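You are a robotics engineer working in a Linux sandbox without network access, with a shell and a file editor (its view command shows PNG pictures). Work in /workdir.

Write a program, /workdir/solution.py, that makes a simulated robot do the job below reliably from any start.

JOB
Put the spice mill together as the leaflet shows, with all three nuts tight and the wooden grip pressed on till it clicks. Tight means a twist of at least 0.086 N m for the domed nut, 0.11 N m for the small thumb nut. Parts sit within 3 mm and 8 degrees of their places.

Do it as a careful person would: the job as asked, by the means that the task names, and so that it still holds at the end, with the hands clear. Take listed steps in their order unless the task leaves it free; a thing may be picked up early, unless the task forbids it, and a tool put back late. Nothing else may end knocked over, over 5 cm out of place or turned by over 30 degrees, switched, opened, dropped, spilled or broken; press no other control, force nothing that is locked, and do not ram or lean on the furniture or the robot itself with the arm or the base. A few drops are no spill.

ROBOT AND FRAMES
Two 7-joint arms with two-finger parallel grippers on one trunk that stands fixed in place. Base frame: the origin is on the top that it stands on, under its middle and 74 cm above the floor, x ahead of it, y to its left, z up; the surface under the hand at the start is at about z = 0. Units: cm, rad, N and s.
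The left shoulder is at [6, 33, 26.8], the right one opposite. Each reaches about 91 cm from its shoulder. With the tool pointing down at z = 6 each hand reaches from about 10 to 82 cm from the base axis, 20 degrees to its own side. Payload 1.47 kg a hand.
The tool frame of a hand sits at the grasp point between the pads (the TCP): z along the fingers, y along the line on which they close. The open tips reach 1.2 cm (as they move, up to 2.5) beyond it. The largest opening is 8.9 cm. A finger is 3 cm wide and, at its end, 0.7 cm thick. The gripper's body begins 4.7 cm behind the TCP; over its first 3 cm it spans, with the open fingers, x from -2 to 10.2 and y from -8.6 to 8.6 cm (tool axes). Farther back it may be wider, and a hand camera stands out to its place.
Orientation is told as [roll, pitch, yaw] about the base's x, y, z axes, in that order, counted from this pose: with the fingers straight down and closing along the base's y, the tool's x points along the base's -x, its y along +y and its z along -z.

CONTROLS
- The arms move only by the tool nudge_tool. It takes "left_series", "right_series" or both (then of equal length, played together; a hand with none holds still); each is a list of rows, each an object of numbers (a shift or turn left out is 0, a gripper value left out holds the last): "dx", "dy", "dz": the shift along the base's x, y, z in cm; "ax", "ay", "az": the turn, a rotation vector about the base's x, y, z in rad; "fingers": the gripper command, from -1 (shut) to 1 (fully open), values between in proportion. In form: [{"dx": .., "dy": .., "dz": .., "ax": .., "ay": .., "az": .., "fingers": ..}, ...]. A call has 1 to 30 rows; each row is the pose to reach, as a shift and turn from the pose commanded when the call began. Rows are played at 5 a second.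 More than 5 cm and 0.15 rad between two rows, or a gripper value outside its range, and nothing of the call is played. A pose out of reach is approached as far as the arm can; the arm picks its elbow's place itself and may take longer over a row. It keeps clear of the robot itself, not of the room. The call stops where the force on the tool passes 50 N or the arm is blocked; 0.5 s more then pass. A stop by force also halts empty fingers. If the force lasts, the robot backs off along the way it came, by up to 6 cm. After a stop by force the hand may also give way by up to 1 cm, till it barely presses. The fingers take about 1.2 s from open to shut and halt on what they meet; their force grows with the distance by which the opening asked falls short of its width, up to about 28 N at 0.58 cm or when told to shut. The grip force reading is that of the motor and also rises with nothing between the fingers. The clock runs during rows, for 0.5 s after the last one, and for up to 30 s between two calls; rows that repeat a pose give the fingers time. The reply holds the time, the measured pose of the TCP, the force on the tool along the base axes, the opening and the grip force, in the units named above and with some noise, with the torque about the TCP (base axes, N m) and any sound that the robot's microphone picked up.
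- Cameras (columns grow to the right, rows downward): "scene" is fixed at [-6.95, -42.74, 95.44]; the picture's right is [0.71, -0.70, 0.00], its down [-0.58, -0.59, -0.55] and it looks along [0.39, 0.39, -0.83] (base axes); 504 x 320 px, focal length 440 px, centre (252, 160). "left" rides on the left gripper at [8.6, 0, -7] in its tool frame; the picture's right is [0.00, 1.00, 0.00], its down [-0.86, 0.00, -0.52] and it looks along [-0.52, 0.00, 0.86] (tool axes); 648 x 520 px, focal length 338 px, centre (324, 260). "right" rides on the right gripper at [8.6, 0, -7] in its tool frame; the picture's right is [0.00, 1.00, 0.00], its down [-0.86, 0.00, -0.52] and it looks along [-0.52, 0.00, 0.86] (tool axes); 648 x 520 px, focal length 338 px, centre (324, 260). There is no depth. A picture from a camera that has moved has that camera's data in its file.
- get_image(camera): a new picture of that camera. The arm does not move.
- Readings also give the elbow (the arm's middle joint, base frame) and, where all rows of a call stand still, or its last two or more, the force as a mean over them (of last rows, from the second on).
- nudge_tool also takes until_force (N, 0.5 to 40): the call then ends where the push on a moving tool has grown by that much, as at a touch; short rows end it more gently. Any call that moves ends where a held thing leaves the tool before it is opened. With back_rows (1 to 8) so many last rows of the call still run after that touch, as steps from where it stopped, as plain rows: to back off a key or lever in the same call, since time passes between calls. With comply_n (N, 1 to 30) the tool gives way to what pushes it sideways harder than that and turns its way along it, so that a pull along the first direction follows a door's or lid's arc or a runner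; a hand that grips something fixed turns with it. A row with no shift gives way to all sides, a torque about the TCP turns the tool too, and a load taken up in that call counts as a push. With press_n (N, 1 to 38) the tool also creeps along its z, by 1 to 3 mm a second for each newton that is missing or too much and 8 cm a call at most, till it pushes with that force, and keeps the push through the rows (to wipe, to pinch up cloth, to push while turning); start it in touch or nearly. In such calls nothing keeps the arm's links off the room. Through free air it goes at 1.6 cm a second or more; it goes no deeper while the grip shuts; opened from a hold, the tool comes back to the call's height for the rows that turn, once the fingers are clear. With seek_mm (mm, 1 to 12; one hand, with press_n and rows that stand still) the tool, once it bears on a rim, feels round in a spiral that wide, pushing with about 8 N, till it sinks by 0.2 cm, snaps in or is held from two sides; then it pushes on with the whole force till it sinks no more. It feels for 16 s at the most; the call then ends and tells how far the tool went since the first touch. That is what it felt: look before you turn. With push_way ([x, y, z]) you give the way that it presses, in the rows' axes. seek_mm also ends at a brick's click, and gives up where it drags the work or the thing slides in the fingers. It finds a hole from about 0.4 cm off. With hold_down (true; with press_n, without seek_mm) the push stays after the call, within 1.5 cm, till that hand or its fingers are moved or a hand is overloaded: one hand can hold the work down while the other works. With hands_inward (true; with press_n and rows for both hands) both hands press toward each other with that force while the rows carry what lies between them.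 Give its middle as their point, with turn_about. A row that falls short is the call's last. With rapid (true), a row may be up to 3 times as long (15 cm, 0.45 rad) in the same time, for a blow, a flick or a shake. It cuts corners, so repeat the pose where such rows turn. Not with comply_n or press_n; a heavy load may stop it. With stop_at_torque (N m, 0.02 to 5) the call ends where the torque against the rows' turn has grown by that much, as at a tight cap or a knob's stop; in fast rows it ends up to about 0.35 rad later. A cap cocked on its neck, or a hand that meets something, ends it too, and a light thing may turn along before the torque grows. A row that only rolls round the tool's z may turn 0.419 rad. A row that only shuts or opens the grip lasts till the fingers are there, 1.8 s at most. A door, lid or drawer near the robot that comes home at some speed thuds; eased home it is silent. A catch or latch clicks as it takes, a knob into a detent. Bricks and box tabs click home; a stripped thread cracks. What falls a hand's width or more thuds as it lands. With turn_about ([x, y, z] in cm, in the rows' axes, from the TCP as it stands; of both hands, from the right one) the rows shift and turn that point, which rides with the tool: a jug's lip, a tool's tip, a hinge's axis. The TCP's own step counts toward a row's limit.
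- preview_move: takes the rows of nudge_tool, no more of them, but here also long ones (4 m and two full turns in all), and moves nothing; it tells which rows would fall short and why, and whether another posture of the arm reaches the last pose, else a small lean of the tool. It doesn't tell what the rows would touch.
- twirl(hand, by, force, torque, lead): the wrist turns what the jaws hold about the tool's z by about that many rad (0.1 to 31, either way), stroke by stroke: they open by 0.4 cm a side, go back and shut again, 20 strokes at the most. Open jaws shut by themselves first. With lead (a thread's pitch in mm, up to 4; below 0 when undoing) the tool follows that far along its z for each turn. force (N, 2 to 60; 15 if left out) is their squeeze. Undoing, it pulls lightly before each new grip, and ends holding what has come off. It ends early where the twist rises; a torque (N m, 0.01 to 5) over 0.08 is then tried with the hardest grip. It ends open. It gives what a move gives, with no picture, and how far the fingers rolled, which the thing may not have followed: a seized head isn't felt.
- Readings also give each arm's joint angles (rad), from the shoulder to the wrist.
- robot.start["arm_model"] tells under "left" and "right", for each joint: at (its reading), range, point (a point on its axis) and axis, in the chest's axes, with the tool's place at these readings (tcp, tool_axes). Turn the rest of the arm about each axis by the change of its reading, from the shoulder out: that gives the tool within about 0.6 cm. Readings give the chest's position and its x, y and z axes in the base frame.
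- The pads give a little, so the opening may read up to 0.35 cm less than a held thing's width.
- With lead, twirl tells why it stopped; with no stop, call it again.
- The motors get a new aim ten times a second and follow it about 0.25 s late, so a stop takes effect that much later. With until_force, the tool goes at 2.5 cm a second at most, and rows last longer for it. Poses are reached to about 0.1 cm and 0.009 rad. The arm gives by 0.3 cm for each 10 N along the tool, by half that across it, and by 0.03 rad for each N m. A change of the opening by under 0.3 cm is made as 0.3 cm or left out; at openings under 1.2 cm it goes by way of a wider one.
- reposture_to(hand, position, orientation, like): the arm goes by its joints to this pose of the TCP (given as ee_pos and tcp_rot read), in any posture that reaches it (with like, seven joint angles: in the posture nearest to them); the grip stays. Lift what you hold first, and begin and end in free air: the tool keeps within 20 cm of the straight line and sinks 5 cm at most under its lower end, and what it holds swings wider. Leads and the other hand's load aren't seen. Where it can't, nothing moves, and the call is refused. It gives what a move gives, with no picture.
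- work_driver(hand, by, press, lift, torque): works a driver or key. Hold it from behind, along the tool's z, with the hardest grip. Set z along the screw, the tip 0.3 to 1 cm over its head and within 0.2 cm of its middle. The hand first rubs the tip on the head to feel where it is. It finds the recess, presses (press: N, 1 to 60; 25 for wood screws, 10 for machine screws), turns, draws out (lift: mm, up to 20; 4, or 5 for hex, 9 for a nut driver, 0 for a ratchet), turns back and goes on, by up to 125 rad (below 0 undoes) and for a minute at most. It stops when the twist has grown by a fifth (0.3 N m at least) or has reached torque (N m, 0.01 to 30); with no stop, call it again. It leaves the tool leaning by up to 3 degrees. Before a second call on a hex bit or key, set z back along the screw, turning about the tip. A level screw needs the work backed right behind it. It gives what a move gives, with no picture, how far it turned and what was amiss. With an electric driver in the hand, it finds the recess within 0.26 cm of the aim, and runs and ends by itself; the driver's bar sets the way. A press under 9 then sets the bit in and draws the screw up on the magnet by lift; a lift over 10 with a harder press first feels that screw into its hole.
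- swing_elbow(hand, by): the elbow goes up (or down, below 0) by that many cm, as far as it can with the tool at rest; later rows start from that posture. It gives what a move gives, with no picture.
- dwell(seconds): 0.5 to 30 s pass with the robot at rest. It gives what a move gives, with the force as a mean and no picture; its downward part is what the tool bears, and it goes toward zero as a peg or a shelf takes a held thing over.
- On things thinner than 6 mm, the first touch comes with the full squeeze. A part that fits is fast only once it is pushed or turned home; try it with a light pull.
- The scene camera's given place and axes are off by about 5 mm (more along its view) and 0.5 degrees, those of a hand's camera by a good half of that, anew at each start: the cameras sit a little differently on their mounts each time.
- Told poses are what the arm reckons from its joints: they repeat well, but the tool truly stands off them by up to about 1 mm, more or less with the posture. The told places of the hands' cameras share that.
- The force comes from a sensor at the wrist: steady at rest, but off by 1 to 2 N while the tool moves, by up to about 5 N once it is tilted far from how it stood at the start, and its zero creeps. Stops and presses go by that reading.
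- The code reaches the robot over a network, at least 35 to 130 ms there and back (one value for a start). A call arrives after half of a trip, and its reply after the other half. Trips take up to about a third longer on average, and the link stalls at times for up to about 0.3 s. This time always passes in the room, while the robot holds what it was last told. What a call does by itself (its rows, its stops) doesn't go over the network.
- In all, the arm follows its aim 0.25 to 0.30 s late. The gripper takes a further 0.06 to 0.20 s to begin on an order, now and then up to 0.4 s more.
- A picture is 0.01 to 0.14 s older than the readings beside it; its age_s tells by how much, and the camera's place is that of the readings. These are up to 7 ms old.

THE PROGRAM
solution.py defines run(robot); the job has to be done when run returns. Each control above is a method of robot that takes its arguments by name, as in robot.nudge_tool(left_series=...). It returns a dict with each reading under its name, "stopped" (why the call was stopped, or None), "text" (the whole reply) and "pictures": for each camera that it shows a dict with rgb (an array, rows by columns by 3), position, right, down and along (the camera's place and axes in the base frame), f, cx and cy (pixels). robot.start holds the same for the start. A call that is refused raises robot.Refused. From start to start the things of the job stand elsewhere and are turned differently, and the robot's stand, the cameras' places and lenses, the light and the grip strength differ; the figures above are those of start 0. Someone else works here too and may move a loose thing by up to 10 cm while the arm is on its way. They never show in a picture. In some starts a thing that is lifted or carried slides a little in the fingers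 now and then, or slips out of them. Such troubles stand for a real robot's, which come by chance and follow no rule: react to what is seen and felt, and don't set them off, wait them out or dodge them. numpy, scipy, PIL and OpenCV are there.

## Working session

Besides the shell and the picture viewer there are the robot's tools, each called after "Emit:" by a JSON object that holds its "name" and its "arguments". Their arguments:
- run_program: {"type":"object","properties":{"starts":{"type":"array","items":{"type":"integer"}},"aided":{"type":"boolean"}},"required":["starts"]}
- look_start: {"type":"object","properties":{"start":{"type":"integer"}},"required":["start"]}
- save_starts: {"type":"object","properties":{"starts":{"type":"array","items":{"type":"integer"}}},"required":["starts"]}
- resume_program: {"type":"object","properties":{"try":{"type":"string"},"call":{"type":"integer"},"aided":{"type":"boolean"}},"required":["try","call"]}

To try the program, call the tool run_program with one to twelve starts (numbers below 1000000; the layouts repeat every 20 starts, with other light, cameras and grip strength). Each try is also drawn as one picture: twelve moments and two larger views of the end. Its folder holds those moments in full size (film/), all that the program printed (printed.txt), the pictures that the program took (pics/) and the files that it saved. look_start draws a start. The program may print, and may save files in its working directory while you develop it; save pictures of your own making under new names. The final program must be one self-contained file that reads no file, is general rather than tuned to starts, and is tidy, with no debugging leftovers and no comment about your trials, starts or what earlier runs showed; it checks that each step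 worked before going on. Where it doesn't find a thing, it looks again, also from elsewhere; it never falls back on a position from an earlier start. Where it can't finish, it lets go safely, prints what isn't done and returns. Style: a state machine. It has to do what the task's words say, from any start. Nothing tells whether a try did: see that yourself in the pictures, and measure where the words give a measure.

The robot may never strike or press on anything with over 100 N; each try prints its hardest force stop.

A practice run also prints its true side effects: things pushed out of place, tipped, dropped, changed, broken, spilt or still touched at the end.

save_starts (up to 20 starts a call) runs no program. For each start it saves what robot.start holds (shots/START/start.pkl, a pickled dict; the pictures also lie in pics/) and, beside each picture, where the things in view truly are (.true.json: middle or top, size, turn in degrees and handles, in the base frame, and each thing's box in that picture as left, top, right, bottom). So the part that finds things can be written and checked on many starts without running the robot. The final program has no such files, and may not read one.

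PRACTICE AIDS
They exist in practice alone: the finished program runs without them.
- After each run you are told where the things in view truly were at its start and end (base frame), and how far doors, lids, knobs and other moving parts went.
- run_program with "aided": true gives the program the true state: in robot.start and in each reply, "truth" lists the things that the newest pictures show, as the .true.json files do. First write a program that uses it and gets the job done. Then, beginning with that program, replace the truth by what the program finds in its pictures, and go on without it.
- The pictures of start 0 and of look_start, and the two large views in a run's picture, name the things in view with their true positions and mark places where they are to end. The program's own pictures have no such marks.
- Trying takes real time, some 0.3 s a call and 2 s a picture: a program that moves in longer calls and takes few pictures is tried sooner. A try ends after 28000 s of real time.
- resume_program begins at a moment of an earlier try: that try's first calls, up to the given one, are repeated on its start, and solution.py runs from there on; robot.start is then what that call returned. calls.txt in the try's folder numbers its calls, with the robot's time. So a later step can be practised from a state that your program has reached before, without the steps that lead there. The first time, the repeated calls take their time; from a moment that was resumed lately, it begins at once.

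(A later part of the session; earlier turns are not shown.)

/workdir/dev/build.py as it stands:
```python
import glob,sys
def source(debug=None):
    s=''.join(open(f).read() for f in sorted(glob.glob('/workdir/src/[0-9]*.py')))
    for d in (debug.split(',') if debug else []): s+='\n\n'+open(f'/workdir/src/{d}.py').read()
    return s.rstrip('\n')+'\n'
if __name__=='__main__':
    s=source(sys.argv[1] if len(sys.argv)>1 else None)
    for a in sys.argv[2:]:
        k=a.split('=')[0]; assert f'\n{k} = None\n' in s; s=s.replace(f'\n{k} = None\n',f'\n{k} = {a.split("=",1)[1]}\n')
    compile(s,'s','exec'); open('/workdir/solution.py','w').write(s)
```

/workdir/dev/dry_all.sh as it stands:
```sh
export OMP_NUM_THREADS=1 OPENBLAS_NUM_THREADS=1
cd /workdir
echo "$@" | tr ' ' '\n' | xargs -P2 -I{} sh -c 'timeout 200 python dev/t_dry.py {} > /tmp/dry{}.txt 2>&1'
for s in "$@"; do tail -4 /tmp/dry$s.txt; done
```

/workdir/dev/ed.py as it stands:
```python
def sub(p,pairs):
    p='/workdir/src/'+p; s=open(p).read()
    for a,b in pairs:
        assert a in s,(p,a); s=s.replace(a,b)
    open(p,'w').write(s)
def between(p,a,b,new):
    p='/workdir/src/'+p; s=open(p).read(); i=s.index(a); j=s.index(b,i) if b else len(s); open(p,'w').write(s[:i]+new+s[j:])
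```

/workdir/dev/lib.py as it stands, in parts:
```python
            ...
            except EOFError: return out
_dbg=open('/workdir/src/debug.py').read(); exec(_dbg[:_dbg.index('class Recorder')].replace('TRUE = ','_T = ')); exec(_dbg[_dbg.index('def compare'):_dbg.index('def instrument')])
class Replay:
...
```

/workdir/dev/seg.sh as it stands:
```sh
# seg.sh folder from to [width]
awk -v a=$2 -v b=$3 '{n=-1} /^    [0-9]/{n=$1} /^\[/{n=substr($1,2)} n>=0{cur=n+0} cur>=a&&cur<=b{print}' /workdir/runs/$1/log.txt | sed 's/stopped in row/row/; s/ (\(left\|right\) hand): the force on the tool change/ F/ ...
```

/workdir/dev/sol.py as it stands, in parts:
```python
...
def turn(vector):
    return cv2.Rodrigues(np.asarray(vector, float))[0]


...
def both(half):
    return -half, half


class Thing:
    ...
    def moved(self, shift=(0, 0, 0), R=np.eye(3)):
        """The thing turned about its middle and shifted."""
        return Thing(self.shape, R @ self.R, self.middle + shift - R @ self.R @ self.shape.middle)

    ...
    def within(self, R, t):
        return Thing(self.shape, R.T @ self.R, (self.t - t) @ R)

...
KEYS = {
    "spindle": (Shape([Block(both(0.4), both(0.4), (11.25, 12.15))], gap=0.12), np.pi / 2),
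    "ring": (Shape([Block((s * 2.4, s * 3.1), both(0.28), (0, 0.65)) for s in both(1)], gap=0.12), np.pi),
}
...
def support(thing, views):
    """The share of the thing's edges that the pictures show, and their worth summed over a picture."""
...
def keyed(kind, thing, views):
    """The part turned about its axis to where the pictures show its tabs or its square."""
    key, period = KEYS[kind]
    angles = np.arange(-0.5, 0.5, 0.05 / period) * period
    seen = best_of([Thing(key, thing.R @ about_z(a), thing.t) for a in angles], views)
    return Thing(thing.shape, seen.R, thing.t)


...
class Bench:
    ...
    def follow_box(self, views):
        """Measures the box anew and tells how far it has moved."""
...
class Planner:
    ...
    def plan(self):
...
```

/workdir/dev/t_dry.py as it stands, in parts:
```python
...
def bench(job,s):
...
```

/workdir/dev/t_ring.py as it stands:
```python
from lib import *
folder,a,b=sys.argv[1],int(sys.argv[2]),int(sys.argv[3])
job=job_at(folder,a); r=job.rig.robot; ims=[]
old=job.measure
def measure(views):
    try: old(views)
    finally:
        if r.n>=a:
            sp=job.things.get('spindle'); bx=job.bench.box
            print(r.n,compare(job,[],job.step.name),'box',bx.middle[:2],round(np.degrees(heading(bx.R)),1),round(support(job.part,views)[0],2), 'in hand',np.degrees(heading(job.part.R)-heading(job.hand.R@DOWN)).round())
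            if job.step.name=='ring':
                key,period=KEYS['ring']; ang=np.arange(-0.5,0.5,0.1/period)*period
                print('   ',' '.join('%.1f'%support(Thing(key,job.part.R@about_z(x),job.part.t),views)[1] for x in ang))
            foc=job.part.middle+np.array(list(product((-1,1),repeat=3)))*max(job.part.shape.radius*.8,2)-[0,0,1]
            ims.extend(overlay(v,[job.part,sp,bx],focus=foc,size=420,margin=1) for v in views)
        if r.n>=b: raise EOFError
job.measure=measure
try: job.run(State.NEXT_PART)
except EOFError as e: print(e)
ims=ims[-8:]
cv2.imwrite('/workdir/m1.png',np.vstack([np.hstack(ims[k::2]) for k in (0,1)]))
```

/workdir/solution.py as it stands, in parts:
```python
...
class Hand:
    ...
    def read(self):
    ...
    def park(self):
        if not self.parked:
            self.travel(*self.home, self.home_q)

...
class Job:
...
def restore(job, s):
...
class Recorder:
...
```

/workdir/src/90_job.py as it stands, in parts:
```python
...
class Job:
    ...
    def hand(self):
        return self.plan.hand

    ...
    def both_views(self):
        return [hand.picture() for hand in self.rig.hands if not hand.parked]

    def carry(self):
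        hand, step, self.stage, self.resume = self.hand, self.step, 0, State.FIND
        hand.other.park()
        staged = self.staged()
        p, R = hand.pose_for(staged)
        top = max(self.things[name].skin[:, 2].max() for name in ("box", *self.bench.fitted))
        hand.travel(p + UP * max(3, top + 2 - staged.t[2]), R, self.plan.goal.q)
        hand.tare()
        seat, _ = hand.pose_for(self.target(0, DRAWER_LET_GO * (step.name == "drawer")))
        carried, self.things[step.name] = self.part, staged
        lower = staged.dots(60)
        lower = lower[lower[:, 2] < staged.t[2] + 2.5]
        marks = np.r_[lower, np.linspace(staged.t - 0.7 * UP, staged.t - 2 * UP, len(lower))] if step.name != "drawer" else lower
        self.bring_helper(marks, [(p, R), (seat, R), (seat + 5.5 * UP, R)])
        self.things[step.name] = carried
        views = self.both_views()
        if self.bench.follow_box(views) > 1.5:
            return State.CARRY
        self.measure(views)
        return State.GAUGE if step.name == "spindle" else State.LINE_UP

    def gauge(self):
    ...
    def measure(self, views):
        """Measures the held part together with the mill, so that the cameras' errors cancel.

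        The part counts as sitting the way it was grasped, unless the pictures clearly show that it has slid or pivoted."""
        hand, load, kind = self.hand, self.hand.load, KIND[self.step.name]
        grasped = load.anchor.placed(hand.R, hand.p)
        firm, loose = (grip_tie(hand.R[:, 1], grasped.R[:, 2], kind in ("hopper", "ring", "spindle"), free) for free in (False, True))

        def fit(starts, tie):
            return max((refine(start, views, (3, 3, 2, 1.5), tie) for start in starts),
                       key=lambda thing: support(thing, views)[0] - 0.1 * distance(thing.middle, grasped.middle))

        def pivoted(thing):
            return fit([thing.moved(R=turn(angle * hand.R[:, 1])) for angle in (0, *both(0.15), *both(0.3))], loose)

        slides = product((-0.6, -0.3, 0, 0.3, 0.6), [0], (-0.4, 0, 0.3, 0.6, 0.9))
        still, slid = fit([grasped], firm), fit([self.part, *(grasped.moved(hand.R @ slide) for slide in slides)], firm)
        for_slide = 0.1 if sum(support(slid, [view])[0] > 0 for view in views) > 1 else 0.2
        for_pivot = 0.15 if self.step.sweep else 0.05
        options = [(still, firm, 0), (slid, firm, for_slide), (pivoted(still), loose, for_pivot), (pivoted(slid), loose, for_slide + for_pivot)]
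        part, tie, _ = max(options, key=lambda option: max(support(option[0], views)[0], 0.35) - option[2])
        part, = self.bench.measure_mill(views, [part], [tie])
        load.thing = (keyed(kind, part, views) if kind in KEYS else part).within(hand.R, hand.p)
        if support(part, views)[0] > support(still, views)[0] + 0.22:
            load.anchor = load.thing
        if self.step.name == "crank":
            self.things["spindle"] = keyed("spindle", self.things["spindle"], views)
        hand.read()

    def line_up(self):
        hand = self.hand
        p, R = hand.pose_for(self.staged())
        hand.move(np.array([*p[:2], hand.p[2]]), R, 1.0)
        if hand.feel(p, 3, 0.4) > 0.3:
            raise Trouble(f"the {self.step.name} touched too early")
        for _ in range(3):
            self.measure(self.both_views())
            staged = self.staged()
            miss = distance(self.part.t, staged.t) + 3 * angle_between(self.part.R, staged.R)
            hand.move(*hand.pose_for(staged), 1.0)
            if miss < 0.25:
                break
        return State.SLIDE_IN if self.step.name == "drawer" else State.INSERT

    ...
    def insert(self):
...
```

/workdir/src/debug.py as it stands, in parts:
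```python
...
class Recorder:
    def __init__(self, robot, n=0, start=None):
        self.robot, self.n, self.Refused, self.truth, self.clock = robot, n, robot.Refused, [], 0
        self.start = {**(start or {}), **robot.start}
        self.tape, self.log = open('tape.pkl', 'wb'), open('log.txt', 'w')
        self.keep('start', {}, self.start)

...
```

View /workdir/m1.png

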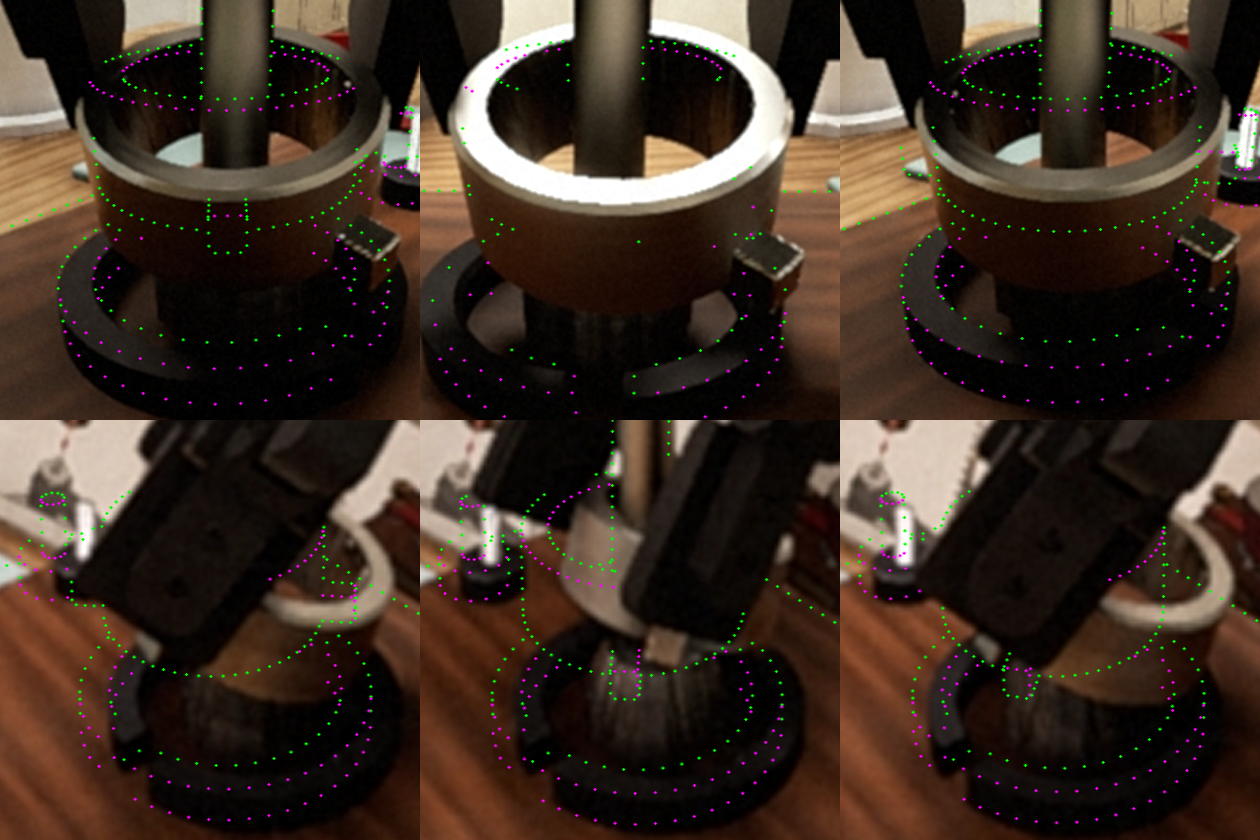

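```bash
cd /workdir; export OMP_NUM_THREADS=1 OPENBLAS_NUM_THREADS=1; cat > /tmp/e.py <<'EOF'
import sys; sys.path.insert(0,'dev')
from ed import *
sub('90_job.py', [
("""        slides = product((-0.6, -0.3, 0, 0.3, 0.6), [0], (-0.4, 0, 0.3, 0.6, 0.9))
        still, slid = fit([grasped], firm), fit([self.part, *(grasped.moved(hand.R @ slide) for slide in slides)], firm)
""", """        slides = [grasped.moved(hand.R @ slide) for slide in product((-0.6, -0.3, 0, 0.3, 0.6), [0], (-0.4, 0, 0.3, 0.6, 0.9))]
        still, slid = fit([grasped], firm), fit([self.part, *slides], firm)
"""),
("""        part, tie, _ = max(options, key=lambda option: max(support(option[0], views)[0], 0.35) - option[2])
""", """        if self.plan.misses and support(slid, views)[0] < 0.4 and not self.step.sweep:  # the push may have tipped it far
            tipped = [slide.moved(R=turn(angle * hand.R[:, 1])) for slide in slides for angle in (*both(0.3), *both(0.55))]
            options.append((fit(tipped, loose), loose, 0.1))
        part, tie, _ = max(options, key=lambda option: max(support(option[0], views)[0], 0.35) - option[2])
"""),
])
EOF
python /tmp/e.py; cd dev; time timeout 300 python t_ring.py 034_start141 205 209 | cut -c1-200
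```

```text
210 ring at [38.47 11.71 10.69] tilt 0 yaw 123 box [38.66 11.44] -9.2 0.24 in hand 2.0
    -0.3 -0.4 -0.3 -0.3 -0.3 -0.4 -0.5 -0.5 -0.3 -0.4 -0.2 -0.4 -0.4 -0.5 -0.4 -0.2 -0.1 -0.5 -0.4 -0.4 -0.4 -0.4 -0.5 -0.3 -0.3 -0.2 -0.3 -0.3 -0.4 -0.4 -0.3 -0.5

real	0m21.565s
user	0m21.506s
sys	0m0.056s
```

View /workdir/m1.png

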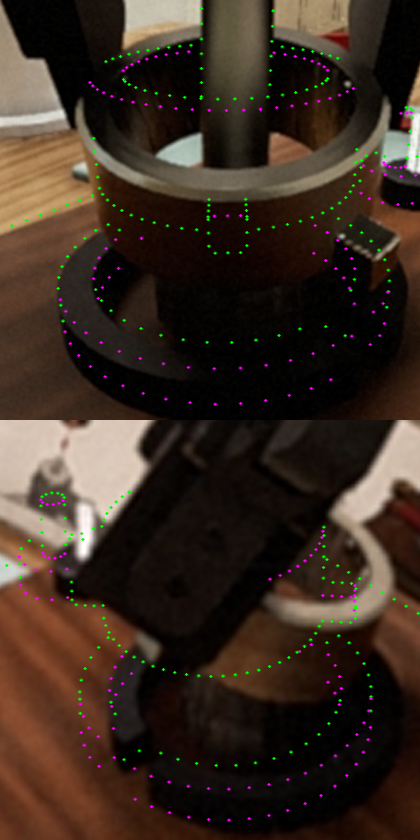

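```bash
cd /workdir; export OMP_NUM_THREADS=1 OPENBLAS_NUM_THREADS=1; cat > /tmp/e.py <<'EOF'
import sys; sys.path.insert(0,'dev')
from ed import *
sub('90_job.py', [
("""        slides = [grasped.moved(hand.R @ slide) for slide in product((-0.6, -0.3, 0, 0.3, 0.6), [0], (-0.4, 0, 0.3, 0.6, 0.9))]
        still, slid = fit([grasped], firm), fit([self.part, *slides], firm)
""", """        slides = product((-0.6, -0.3, 0, 0.3, 0.6), [0], (-0.4, 0, 0.3, 0.6, 0.9))
        still, slid = fit([grasped], firm), fit([self.part, *(grasped.moved(hand.R @ slide) for slide in slides)], firm)
"""),
("""        if self.plan.misses and support(slid, views)[0] < 0.4 and not self.step.sweep:  # the push may have tipped it far
            tipped = [slide.moved(R=turn(angle * hand.R[:, 1])) for slide in slides for angle in (*both(0.3), *both(0.55))]
            options.append((fit(tipped, loose), loose, 0.1))
""", ""),
("""        load.thing = (keyed(kind, part, views) if kind in KEYS else part).within(hand.R, hand.p)
""", """        load.thing = (keyed(kind, part, views) if kind in KEYS and support(part, views)[0] > 0.3 else part).within(hand.R, hand.p)
"""),
("""            self.measure(self.both_views())
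            staged = self.staged()
""", """            views = self.both_views()
            if self.plan.misses:
                self.bench.follow_box(views)
            self.measure(views)
            staged = self.staged()
"""),
])
EOF
python /tmp/e.py; diff src/90_job.py old/src034/90_job.py; python dev/build.py debug "STOP_AFTER='hopper'" "RESUME=('034_start141',158)"; ls runs/034_start141/snap*
```

```text
323c323
<         load.thing = (keyed(kind, part, views) if kind in KEYS and support(part, views)[0] > 0.3 else part).within(hand.R, hand.p)
---
>         load.thing = (keyed(kind, part, views) if kind in KEYS else part).within(hand.R, hand.p)
337,340c337
<             views = self.both_views()
<             if self.plan.misses:
<                 self.bench.follow_box(views)
<             self.measure(views)
---
>             self.measure(self.both_views())
runs/034_start141/snap_116.pkl
runs/034_start141/snap_158.pkl
runs/034_start141/snap_29.pkl
runs/034_start141/snap_75.pkl
```

Emit:
{"name": "resume_program", "arguments": {"try": "034_start141", "call": 158, "aided": false}}

```text
start 141: the program crashed; ended at 325 s after 0 calls; force stops 0; side effects: none; picture: runs/035_start141/film.png
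truly, at the start (base frame, cm): spice mill box middle [38.3, 11.4, 4.8], turned -100.0 degrees; spice drawer middle [25.6, 30.5, 2.4], turned -90.0 degrees; mill spindle middle [41.5, 29.3, 7.4], turned -90.0 degrees; cone burr middle [45.3, 33.0, 1.8], turned -178.0 degrees; ring burr middle [42.5, 46.2, 1.8], turned 88.0 degrees; red hopper middle [28.0, 42.0, 3.3], turned 0.0 degrees; hopper cover middle [35.4, -13.8, 2.1], turned -176.0 degrees; spacer collar middle [33.0, -2.3, 1.3], turned 93.0 degrees; iron crank middle [46.3, -4.0, 2.1], turned -170.0 degrees; crank washer middle [22.5, -5.0, 2.0], turned -90.0 degrees; small thumb nut middle [25.6, -14.8, 1.8], turned 22.0 degrees; domed nut middle [37.5, -24.7, 1.5], turned 10.0 degrees; wooden crank grip middle [45.4, -17.1, 2.1], turned -20.0 degrees; crank board middle [32.5, -12.5, 1.3], turned -90.0 degrees; spice mill leaflet middle [58.0, 21.0, 13.3], turned -90.0 degrees; burr board middle [32.5, 36.5, 1.9], turned -90.0 degrees
truly, at the end (base frame, cm): spice mill box middle [38.4, 11.3, 4.8], turned -100.0 degrees; spice drawer middle [36.3, 11.7, 2.8], turned -100.0 degrees; mill spindle middle [38.3, 11.4, 11.5], turned -19.0 degrees; cone burr middle [38.3, 11.4, 8.2], turned -7.0 degrees; ring burr middle [42.5, 46.2, 1.8], turned 88.0 degrees; red hopper middle [28.0, 42.0, 3.3], turned 0.0 degrees; hopper cover middle [35.4, -13.8, 2.1], turned -176.0 degrees; spacer collar middle [33.0, -2.3, 1.3], turned 93.0 degrees; iron crank middle [46.3, -4.0, 2.1], turned -170.0 degrees; crank washer middle [22.5, -5.0, 2.0], turned -90.0 degrees; small thumb nut middle [25.6, -14.8, 1.8], turned 22.0 degrees; small thumb nut middle [8.1, -20.8, 1.0], turned 69.0 degrees; domed nut middle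 [37.5, -24.7, 1.5], turned 10.0 degrees; wooden crank grip middle [45.4, -17.1, 2.1], turned -20.0 degrees; spice mill leaflet middle [58.0, 21.0, 13.3], turned -90.0 degrees; crank board middle [32.5, -12.5, 1.3], turned -90.0 degrees
Traceback (most recent call last):
  File "solution.py", line 2515, in run
    job = Job(rec)
  File "solution.py", line 1791, in __init__
    self.rig, self.things = Rig(robot, self.bench), self.bench.things
                            ~~~^^^^^^^^^^^^^^^^^^^
  File "solution.py", line 1156, in __init__
    self.hands = [Hand(self, side) for side in ("left", "right")]
                  ~~~~^^^^^^^^^^^^
  File "solution.py", line 1189, in __init__
    self.camera_place(rig.robot.start["pictures"][side])
                      ~~~~~~~~~~~~~~~~~~~~~~~~~~~^^^^^^
KeyError: 'left'
```

```bash
cd /workdir; cat > /tmp/e.py <<'EOF'
import sys; sys.path.insert(0,'dev')
from ed import *
sub('debug.py', [
("        self.start = {**(start or {}), **robot.start}\n", "        self.start = {**(start or {}), **robot.start, 'pictures': (start or robot.start)['pictures']}\n"),
])
EOF
python /tmp/e.py; python dev/build.py debug "STOP_AFTER='hopper'" "RESUME=('034_start141',158)"
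```

```text
(no output)
```

Emit:
{"name": "resume_program", "arguments": {"try": "034_start141", "call": 158, "aided": false}}

```text
start 141: the program ran to its end; ended at 548 s after 112 calls; force stops 0; side effects: none; picture: runs/036_start141/film.png
truly, at the start (base frame, cm): spice mill box middle [38.3, 11.4, 4.8], turned -100.0 degrees; spice drawer middle [25.6, 30.5, 2.4], turned -90.0 degrees; mill spindle middle [41.5, 29.3, 7.4], turned -90.0 degrees; cone burr middle [45.3, 33.0, 1.8], turned -178.0 degrees; ring burr middle [42.5, 46.2, 1.8], turned 88.0 degrees; red hopper middle [28.0, 42.0, 3.3], turned 0.0 degrees; hopper cover middle [35.4, -13.8, 2.1], turned -176.0 degrees; spacer collar middle [33.0, -2.3, 1.3], turned 93.0 degrees; iron crank middle [46.3, -4.0, 2.1], turned -170.0 degrees; crank washer middle [22.5, -5.0, 2.0], turned -90.0 degrees; small thumb nut middle [25.6, -14.8, 1.8], turned 22.0 degrees; domed nut middle [37.5, -24.7, 1.5], turned 10.0 degrees; wooden crank grip middle [45.4, -17.1, 2.1], turned -20.0 degrees; crank board middle [32.5, -12.5, 1.3], turned -90.0 degrees; spice mill leaflet middle [58.0, 21.0, 13.3], turned -90.0 degrees; burr board middle [32.5, 36.5, 1.9], turned -90.0 degrees
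truly, at the end (base frame, cm): spice mill box middle [38.4, 11.3, 4.8], turned -100.0 degrees; spice drawer middle [36.3, 11.7, 2.8], turned -100.0 degrees; mill spindle middle [38.3, 11.4, 11.5], turned -23.0 degrees; cone burr middle [38.3, 11.4, 8.2], turned -21.0 degrees; ring burr middle [38.3, 11.3, 8.2], turned -101.0 degrees; red hopper middle [38.3, 11.5, 10.5], turned 80.0 degrees; hopper cover middle [35.4, -13.8, 2.1], turned -176.0 degrees; spacer collar middle [33.0, -2.3, 1.3], turned 93.0 degrees; iron crank middle [46.3, -4.0, 2.1], turned -170.0 degrees; crank washer middle [22.5, -5.0, 2.0], turned -90.0 degrees; small thumb nut middle [25.6, -14.8, 1.8], turned 22.0 degrees; small thumb nut middle [8.1, -20.8, 1.0], turned 69.0 degrees; domed nut middle [37.5, -24.7, 1.5], turned 10.0 degrees; wooden crank grip middle [45.4, -17.1, 2.1], turned -20.0 degrees; burr board middle [32.5, 36.5, 1.9], turned -90.0 degrees
Not done: right thumb nut, left thumb nut, cover, collar, crank, washer, domed nut, grip.
```

```bash
cd /workdir; python dev/build.py debug; cat >> solution.py <<'EOF'


def run(robot):
    rec = Recorder(robot, 227, pickle.load(open('/workdir/shots/0/start.pkl', 'rb')))
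    job = Job(rec)
    snap = pickle.load(open('/workdir/runs/034_start141/snap_158.pkl', 'rb'))
    snap['reply'] = rec.start
    restore(job, snap)
    try:
        job.right.park()
    except Trouble as trouble:
        print('TROUBLE', trouble)
    print('parked', job.right.parked)
    print(open('log.txt').read())
EOF
```

```text
(no output)
```

Emit:
{"name": "resume_program", "arguments": {"try": "034_start141", "call": 227, "aided": false}}

```text
start 141: the program ran to its end; ended at 485 s after 5 calls; force stops 0; side effects: ring burr is still touched; picture: runs/037_start141/film.png
truly, at the start (base frame, cm): spice mill box middle [38.3, 11.4, 4.8], turned -100.0 degrees; spice drawer middle [25.6, 30.5, 2.4], turned -90.0 degrees; mill spindle middle [41.5, 29.3, 7.4], turned -90.0 degrees; cone burr middle [45.3, 33.0, 1.8], turned -178.0 degrees; ring burr middle [42.5, 46.2, 1.8], turned 88.0 degrees; red hopper middle [28.0, 42.0, 3.3], turned 0.0 degrees; hopper cover middle [35.4, -13.8, 2.1], turned -176.0 degrees; spacer collar middle [33.0, -2.3, 1.3], turned 93.0 degrees; iron crank middle [46.3, -4.0, 2.1], turned -170.0 degrees; crank washer middle [22.5, -5.0, 2.0], turned -90.0 degrees; small thumb nut middle [25.6, -14.8, 1.8], turned 22.0 degrees; domed nut middle [37.5, -24.7, 1.5], turned 10.0 degrees; wooden crank grip middle [45.4, -17.1, 2.1], turned -20.0 degrees; crank board middle [32.5, -12.5, 1.3], turned -90.0 degrees; spice mill leaflet middle [58.0, 21.0, 13.3], turned -90.0 degrees; burr board middle [32.5, 36.5, 1.9], turned -90.0 degrees
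truly, at the end (base frame, cm): spice mill box middle [38.9, 10.8, 4.8], turned -102.0 degrees; spice drawer middle [36.8, 11.2, 2.8], turned -102.0 degrees; mill spindle middle [38.6, 10.7, 11.6], turned -24.0 degrees; cone burr middle [38.7, 10.8, 8.2], turned -21.0 degrees; ring burr middle [38.4, 9.8, 10.6], turned -144.0 degrees; red hopper middle [28.0, 42.0, 3.3], turned 0.0 degrees; hopper cover middle [35.4, -13.8, 2.1], turned -176.0 degrees; spacer collar middle [33.0, -2.3, 1.3], turned 93.0 degrees; iron crank middle [46.3, -4.0, 2.1], turned -170.0 degrees; crank washer middle [22.5, -5.0, 2.0], turned -90.0 degrees; small thumb nut middle [25.6, -14.8, 1.8], turned 22.0 degrees; small thumb nut middle [8.1, -20.8, 1.0], turned 69.0 degrees; domed nut middle [37.5, -24.7, 1.5], turned 10.0 degrees; wooden crank grip middle [45.4, -17.1, 2.1], turned -20.0 degrees; spice mill leaflet middle [58.0, 21.0, 13.3], turned -90.0 degrees; crank board middle [32.5, -12.5, 1.3], turned -90.0 degrees
parked True
    228 r 5  p 27.13,2.08,33.38 r 0.00,-0.83,0.70 w 0.00 F 0.4,0.3,-0.6 Tz 0.040
    229 r 13 until_force=5 p 25.38,-2.59,33.29 r 0.00,-0.83,0.70 w 0.00 F 0.3,0.2,-0.4 Tz 0.030
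    230 r reposture_to  p 39.05,-25.02,32.23 r 0.45,-0.39,-1.08 w 0.00 F 0.1,-0.3,0.5 Tz 0.040
    231 r reposture_to  p 33.38,-45.87,31.41 r 0.30,0.02,-2.60 w 0.00 F -0.5,-0.2,0.7 Tz 0.010
    232 r reposture_to  p 20.01,-54.98,31.95 r 0.00,0.00,2.15 w 0.00 F 0.0,-0.2,0.5 Tz -0.010
```

```bash
cd /workdir; cat dev/nuts.py; awk '/FIND domed nut/{f=1} f' runs/034_start146/log.txt | grep -av " pic " | grep -a "^\[\|=>\|STOP\|HEARD" | cut -c1-190 | head -90
```

```text
import re,sys,glob
for d in sorted(glob.glob(f'/workdir/runs/{sys.argv[1]}_start*'),key=lambda d:int(d.split('start')[1])):
    L=open(d+'/log.txt').read(); out=[]
    for m in re.finditer(r'\] SCREW (\w+)[^\n]*\n(.*?)\n  =>',L,re.S):
        ls=[l for l in m[2].split('\n') if ' Tz ' in l]
        st=[i for i,l in enumerate(ls) if 'stop_at' in l]
        if not st: out.append(m[1]+' -'); continue
        first=float(re.search(r'Tz (\S+)',ls[st[0]])[1]); tz=[float(re.search(r'Tz (\S+)',l)[1]) for l in ls[st[-1]:st[-1]+9] if re.match(r' +\d+ . (4|6) ',l) and re.search(r' w 2\.[01-5]',l)]
        out.append(f"{m[1]} n{len(st)} free {first:.2f} end {tz}")
    snap=len(re.findall('HEARD snap',L)); other=set(re.findall('HEARD (.*)',L))-{'snap'}
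    print(d.split('start')[1],'; '.join(out),'snap',snap,other or '')
[863 1598s] FIND domed nut
  => CHOOSE cpu 1.9 domed nut at [ 22.53 -10.51   1.89] tilt 0 yaw 0
[871 1613s] CHOOSE domed nut
  => GRASP cpu 0.3 left seat True cost 0.3 x 0.0 lean 0.00 aside 0 depth 0.4 open 4.3 drop 0.00
[871 1613s] GRASP domed nut
  => CARRY cpu 0.1 domed nut at [ 22.65 -10.57   5.46] tilt 0 yaw 0
[878 1629s] CARRY domed nut
  => LINE_UP cpu 2.8 domed nut at [38.09 13.93 22.77] tilt 0 yaw 122
[885 1640s] LINE_UP domed nut
  => INSERT cpu 0.8 domed nut at [37.94 13.84 19.92] tilt 0 yaw 122
[890 1647s] INSERT domed nut
    891 l 12 until_force=3 p 37.99,13.72,20.76 r 0.00,0.00,2.40 w 2.52 F -0.9,-0.3,-0.2 Tz 0.010 STOP stopped in row 7 (left hand): the force on the tool changed 
  => START_THREAD cpu 0.0 domed nut at [38.04 13.81 19.18] tilt 0 yaw 122
[891 1649s] START_THREAD domed nut
  => TROUBLE the domed nut did not find its thread cpu 0.1 domed nut at [37.94 13.77 20.58] tilt 0 yaw 5
[903 1667s] RECOVER domed nut
  => CARRY cpu 0.1 domed nut at [37.94 13.77 20.58] tilt 0 yaw 5
[903 1667s] CARRY domed nut
  => LINE_UP cpu 2.9 domed nut at [38.02 13.72 22.89] tilt 0 yaw 122
[911 1681s] LINE_UP domed nut
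  => INSERT cpu 0.9 domed nut at [37.97 13.91 19.93] tilt 0 yaw 122
[916 1688s] INSERT domed nut
    917 l 12 until_force=3 p 37.90,13.72,20.76 r -0.00,-0.00,2.40 w 2.52 F -0.6,-0.5,-0.4 Tz 0.010 STOP stopped in row 7 (left hand): the force on the tool changed 
  => START_THREAD cpu 0.0 domed nut at [38.04 13.85 19.23] tilt 0 yaw 122
[917 1690s] START_THREAD domed nut
  => SCREW cpu 0.1 domed nut at [38.   13.85 18.93] tilt 0 yaw 6
[924 1702s] SCREW domed nut
    968 l 6 stop_at_torque=0.1 p 37.79,13.84,19.96 r 0.00,0.00,0.69 w 2.61 F -0.9,-0.1,-0.5 Tz -0.100 STOP stopped in row 6 (left hand): the torque grew by the amount 
  => CHECK cpu 0.3 domed nut at [37.96 13.89 18.39] tilt 0 yaw 122
[974 1821s] CHECK domed nut
  => NEXT_PART cpu 1.0 domed nut at [37.98 13.76 18.39] tilt 0 yaw 122
[980 1830s] NEXT_PART domed nut
  => FIND cpu 0.0
[980 1830s] FIND grip
  => CHOOSE cpu 2.1 grip at [42.11 -1.75  2.21] tilt 86 yaw -33
[990 1848s] CHOOSE grip
  => GRASP cpu 0.2 right seat True cost 0.7 x 0.0 lean 0.98 aside 0 depth 0.6 open 4.3 drop 0.00
[990 1848s] GRASP grip
  => CARRY cpu 0.2 grip at [42.22 -1.71  5.66] tilt 85 yaw -31
[1000 1870s] CARRY grip
    1001 r 11  p 43.04,-2.28,19.90 r -0.00,-0.51,2.58 w 0.00 F 0.5,-0.5,-1.1 Tz -0.020 STOP stopped in row 6 (right hand): the held thing left the tool; HEARD thud
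  => TROUBLE the grip slipped out cpu 0.1 grip at [42.19 -1.74 18.19] tilt 85 yaw -31
[1001 1872s] RECOVER grip
  => FIND cpu 0.0 grip at [42.19 -1.74 18.19] tilt 85 yaw -31
[1003 1876s] FIND grip
  => CHOOSE cpu 2.0 grip at [48.32 -4.03  1.18] tilt 74 yaw 7
[1012 1887s] CHOOSE grip
  => GRASP cpu 0.2 left seat True cost 0.7 x 0.0 lean -0.98 aside -0.7 depth 0.6 open 4.3 drop 0.00
[1012 1887s] GRASP grip
  => CARRY cpu 0.2 grip at [48.54 -4.04  4.73] tilt 73 yaw 7
[1023 1914s] CARRY grip
  => LINE_UP cpu 3.7 grip at [39.11  5.11 23.99] tilt 15 yaw 37
[1031 1927s] LINE_UP grip
  => INSERT cpu 7.1 grip at [39.12  5.32 20.98] tilt 0 yaw 37
[1042 1946s] INSERT grip
    1043 l 18 until_force=3 p 37.40,4.25,21.27 r -0.00,-0.79,0.65 w 2.61 F -0.5,-0.7,-0.6 Tz 0.020 STOP stopped in row 7 (left hand): the force on the tool changed 
    1045 l 14 until_force=3 p 37.41,4.23,21.22 r -0.01,-0.79,0.65 w 2.61 F -0.6,-0.6,0.2 Tz 0.020 STOP stopped in row 3 (left hand): the force on the tool changed 
    1047 l 13 until_force=3 p 37.46,4.20,21.17 r -0.01,-0.78,0.65 w 2.61 F -0.6,-0.8,0.4 Tz -0.010 STOP stopped in row 3 (left hand): the force on the tool changed 
    1049 l 13 until_force=3 p 37.42,4.19,21.14 r -0.03,-0.78,0.66 w 2.61 F -0.4,-2.2,0.7 Tz -0.010 STOP stopped in row 3 (left hand): the force on the tool changed 
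    1051 l 13 until_force=3 p 37.44,4.20,21.12 r -0.02,-0.79,0.65 w 2.61 F -0.4,-2.5,0.9 Tz 0.000 STOP stopped in row 4 (left hand): the force on the tool changed 
  => LINE_UP cpu 0.1 grip at [39.11  5.31 20.97] tilt 0 yaw 37
[1052 1968s] LINE_UP grip
  => INSERT cpu 2.1 grip at [39.46  5.37 20.85] tilt 8 yaw 38
[1063 1977s] INSERT grip
    1064 l 18 until_force=3 p 38.02,4.39,21.43 r 0.08,-0.59,0.61 w 2.61 F -0.7,-0.8,-0.5 Tz 0.000 STOP stopped in row 7 (left hand): the force on the tool changed 
    1066 l 13 until_force=3 p 37.97,4.38,21.42 r 0.08,-0.59,0.61 w 2.61 F -0.5,-1.3,0.5 Tz 0.010 STOP stopped in row 3 (left hand): the force on the tool changed 
    1068 l 13 until_force=3 p 38.03,4.31,21.39 r 0.07,-0.59,0.61 w 2.61 F -0.5,-2.3,1.1 Tz -0.010 STOP stopped in row 4 (left hand): the force on the tool changed 
    1070 l 13 until_force=3 p 37.98,4.29,21.40 r 0.07,-0.59,0.61 w 2.61 F -0.5,-2.1,0.7 Tz 0.000 STOP stopped in row 4 (left hand): the force on the tool changed 
    1072 l 13 until_force=3 p 38.04,4.34,21.27 r 0.07,-0.59,0.61 w 2.55 F -0.2,-0.6,0.0 Tz 0.020 STOP stopped in row 4 (left hand): the force on the tool changed 
  => TROUBLE the grip does not go in cpu 0.1 grip at [39.48  5.42 20.88] tilt 8 yaw 38
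[1073 1999s] RECOVER grip
  => CARRY cpu 0.1 grip at [39.48  5.42 20.88] tilt 8 yaw 38
[1073 1999s] CARRY grip
  => LINE_UP cpu 2.4 grip at [39.25  5.35 24.06] tilt 42 yaw 41
[1083 2014s] LINE_UP grip
  => INSERT cpu 2.4 grip at [38.84  5.49 21.13] tilt 1 yaw 35
[1094 2026s] INSERT grip
    1095 l 18 until_force=3 p 37.06,4.27,18.54 r -0.09,-1.41,0.70 w 2.55 F -0.6,-0.4,0.0 Tz 0.000 STOP stopped in row 17 (left hand): the force on the tool changed
  => RELEASE cpu 0.0 grip at [38.83  5.36 18.96] tilt 1 yaw 35
[1095 2030s] RELEASE grip
  => CHECK cpu 0.0 grip at [38.83  5.36 18.96] tilt 1 yaw 35
[1099 2036s] CHECK grip
  => PRESS_ON cpu 0.7 grip at [38.26  5.39 17.96] tilt 3 yaw 31
[1103 2041s] PRESS_ON grip
    1109 l 24 until_force=3 p 38.30,5.28,22.63 r 0.00,0.00,-1.55 w 0.99 F -0.4,0.0,0.7 Tz -0.010 STOP stopped in row 21 (left hand): the force on the tool changed
    1110 l 10 until_force=14 p 38.40,5.20,22.35 r 0.01,-0.01,-1.55 w 1.04 F -0.8,0.9,10.6 Tz 0.020 HEARD snap
  => CHECK cpu 0.1 grip at [38.26  5.39 17.96] tilt 3 yaw 31
[1112 2062s] CHECK grip
  => NEXT_PART cpu 1.0 grip at [38.4   5.35 18.38] tilt 2 yaw 34
[1119 2073s] NEXT_PART grip
```

```bash
cd /workdir; bash dev/seg.sh 034_start146 960 975 200; echo; bash dev/seg.sh 034_start146 890 903 200; echo; bash dev/seg.sh 034_start146 916 926 200
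```

```text
960 l 6 sat=0.1 p 37.75,13.87,19.99 r -0.01,0.00,0.36 w 2.55 F -0.5,-0.1,-0.9 Tz 0.020
961 l 9  p 37.80,13.88,20.00 r 0.00,-0.00,2.40 w 2.55 F -0.6,-0.3,-0.6 Tz 0.010
962 l 6 sat=0.1 p 37.78,13.84,19.97 r 0.00,-0.00,0.35 w 2.55 F -0.4,-0.3,-0.6 Tz 0.010
963 l 9  p 37.80,13.78,19.96 r -0.01,0.00,2.40 w 2.61 F -0.3,-0.1,-0.5 Tz 0.010
964 l 6 sat=0.1 p 37.78,13.81,19.93 r 0.00,0.00,0.36 w 2.61 F -2.6,1.0,0.3 Tz -0.020
965 l 9  p 37.76,13.84,20.01 r -0.01,-0.00,2.40 w 2.61 F -0.4,-0.3,-0.2 Tz 0.020
966 l 6 sat=0.1 p 37.78,13.86,19.98 r -0.00,-0.00,0.36 w 2.61 F -0.3,-0.5,-0.7 Tz -0.010
967 l 9  p 37.76,13.86,19.98 r 0.00,0.00,2.40 w 2.61 F -0.6,-0.1,-0.6 Tz 0.000
968 l 6 sat=0.1 p 37.79,13.84,19.96 r 0.00,0.00,0.69 w 2.61 F -0.9,-0.1,-0.5 Tz -0.100 STOP row 6 (left hand): the torque grew by the amount 
969 l 4  p 37.79,13.85,19.96 r 0.00,0.00,0.63 w 2.61 F -0.3,-0.3,-0.4 Tz 0.000
970 l 4  p 37.86,13.89,19.93 r 0.00,0.00,0.58 w 2.61 F 0.7,-0.1,-0.4 Tz 0.170
971 l 2  p 37.86,13.89,19.92 r 0.00,0.00,0.57 w 3.51 F -0.6,-0.2,-0.6 Tz 0.000
972 l 5  p 37.79,13.86,24.91 r 0.00,0.00,0.57 w 3.51 F -0.5,-0.3,-0.6 Tz -0.010
973 r 2  p 39.32,3.60,16.60 r -0.00,-1.00,1.71 w 4.99 F 0.9,-0.3,-0.5 Tz 0.070
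974 r 7  p 40.53,-5.61,22.52 r -0.00,-1.00,1.71 w 4.99 F 1.0,-0.5,-0.7 Tz 0.100
  => CHECK cpu 0.3 domed nut at [37.96 13.89 18.39] tilt 0 yaw 122
[974 1821s] CHECK domed nut
975 r 2  p 40.53,-5.60,22.52 r -0.00,-1.00,1.71 w 0.00 F 1.0,-0.6,-0.6 Tz 0.090

890 l 3 uf=20 p 37.89,13.75,21.50 r 0.00,0.00,2.40 w 2.52 F -0.5,-0.5,-1.3 Tz 0.010
  => INSERT cpu 0.8 domed nut at [37.94 13.84 19.92] tilt 0 yaw 122
[890 1647s] INSERT domed nut
891 l 12 uf=3 p 37.99,13.72,20.76 r 0.00,0.00,2.40 w 2.52 F -0.9,-0.3,-0.2 Tz 0.010 STOP row 7 Fd 
  => START_THREAD cpu 0.0 domed nut at [38.04 13.81 19.18] tilt 0 yaw 122
[891 1649s] START_THREAD domed nut
892 r reposture_to  p 43.83,-36.88,34.91 r -0.24,-0.26,2.17 w 0.00 F 0.5,0.0,-0.3 Tz 0.010
893 r reposture_to  p 20.05,-54.94,31.96 r 0.00,-0.00,2.15 w 0.00 F 0.3,-0.2,-0.5 Tz 0.000
894 l 6 press_n=2.6 p 37.94,13.73,20.76 r 0.00,-0.00,1.72 w 2.52 F -0.7,-0.7,1.9 Tz 0.000
895 l 6 press_n=2.6 p 37.90,13.78,20.77 r -0.00,0.00,1.04 w 2.52 F -1.0,-1.0,2.3 Tz 0.010
896 l 6 press_n=2.6 p 37.86,13.93,20.76 r -0.01,-0.00,0.35 w 2.52 F -1.1,-0.3,1.9 Tz 0.000
897 l 3  p 37.96,13.91,20.83 r -0.01,-0.00,0.36 w 2.52 F -0.5,-0.5,-1.5 Tz 0.000
898 l 3  p 37.95,13.92,21.00 r -0.01,-0.00,0.36 w 2.52 F -0.3,-0.5,-1.5 Tz 0.010
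899 l 3  p 37.92,13.93,21.10 r -0.01,-0.00,0.36 w 2.52 F -0.6,-0.5,-1.6 Tz 0.000
900 l 3  p 37.91,13.91,21.27 r -0.01,-0.00,0.36 w 2.52 F -0.4,-0.6,-1.5 Tz 0.010
901 l 3  p 37.89,13.91,21.43 r -0.01,-0.00,0.36 w 2.52 F -0.5,-0.6,-1.4 Tz 0.010
902 l 3  p 37.92,13.91,21.61 r -0.01,-0.00,0.36 w 2.52 F -0.5,-0.3,-1.4 Tz 0.000
903 l 3 uf=20 p 37.87,13.86,22.16 r -0.01,-0.00,0.36 w 2.52 F -0.5,-0.3,-1.6 Tz 0.010
  => TROUBLE the domed nut did not find its thread cpu 0.1 domed nut at [37.94 13.77 20.58] tilt 0 yaw 5
[903 1667s] RECOVER domed nut
  => CARRY cpu 0.1 domed nut at [37.94 13.77 20.58] tilt 0 yaw 5
[903 1667s] CARRY domed nut

916 l 3 uf=20 p 37.83,13.78,21.46 r -0.00,-0.00,2.40 w 2.52 F -0.4,-0.3,-1.5 Tz 0.000
  => INSERT cpu 0.9 domed nut at [37.97 13.91 19.93] tilt 0 yaw 122
[916 1688s] INSERT domed nut
917 l 12 uf=3 p 37.90,13.72,20.76 r -0.00,-0.00,2.40 w 2.52 F -0.6,-0.5,-0.4 Tz 0.010 STOP row 7 Fd 
  => START_THREAD cpu 0.0 domed nut at [38.04 13.85 19.23] tilt 0 yaw 122
[917 1690s] START_THREAD domed nut
918 r reposture_to  p 42.58,-35.73,35.32 r -0.20,-0.13,1.98 w 0.00 F 0.3,0.3,-0.2 Tz 0.000
919 r reposture_to  p 20.04,-54.95,31.98 r -0.00,0.00,2.15 w 0.00 F 0.3,-0.1,-0.4 Tz 0.000
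920 l 6 press_n=2.5 p 37.82,13.93,20.49 r 0.00,-0.00,1.72 w 2.52 F -1.3,0.5,1.7 Tz 0.010
921 l 6 press_n=2.5 p 37.82,13.94,20.48 r 0.00,-0.00,1.04 w 2.52 F -0.7,-0.9,2.1 Tz 0.010
922 l 6 press_n=2.5 p 37.95,14.03,20.46 r -0.00,-0.00,0.36 w 2.52 F -0.5,-1.6,1.9 Tz 0.020
923 l 3  p 37.93,14.08,20.47 r -0.00,-0.00,0.36 w 2.52 F -0.1,-2.0,-3.1 Tz 0.010
924 l 3  p 37.92,14.00,20.58 r -0.00,-0.00,0.36 w 2.52 F -0.3,-1.6,-3.8 Tz 0.010
  => SCREW cpu 0.1 domed nut at [38.   13.85 18.93] tilt 0 yaw 6
[924 1702s] SCREW domed nut
925 l 2  p 37.98,14.09,20.70 r 0.00,0.00,0.36 w 3.25 F -0.6,-0.3,-0.7 Tz 0.010
926 l 3 uf=20 p 37.96,13.85,20.45 r 0.00,0.00,0.36 w 3.25 F -0.4,-0.5,-0.6 Tz 0.010
```

```bash
cd /workdir; export OMP_NUM_THREADS=1 OPENBLAS_NUM_THREADS=1; sed -i "s/ w 2\\\\.\[01-5\]/ w 2\\\\.[0-6]/" dev/nuts.py; grep -c '0-6' dev/nuts.py; python dev/build.py debug; bash dev/dry_all.sh 3 12 | cut -c1-120; cp -r src old/src038
```

```text
1
--- 3
The spice mill is put together.
drawe:l 2.1 l-0.2; spind:l 0.0 l0.0; cone:l 2.3 l0.6 d0.9; ring:l 0.9 l-0.6; hoppe:l 0.7 l0.0; right:r>DOWN 1.2 l-0.6; r
476 134 {'FIND': 4, 'CHOOSE': 31, 'CARRY': 14, 'CHECK': 2}
--- 12
The spice mill is put together.
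drawe:l>DOWN 3.3 l-0.6; drawe:l 2.1 l-0.2; spind:l 0.1 l0.0; cone:l 2.6 l0.6 d0.9; ring:l 0.9 l-0.6; hoppe:l>DOWN 1.2 l-
550 149 {'FIND': 9, 'CHOOSE': 76, 'CARRY': 17, 'CHECK': 2}
```

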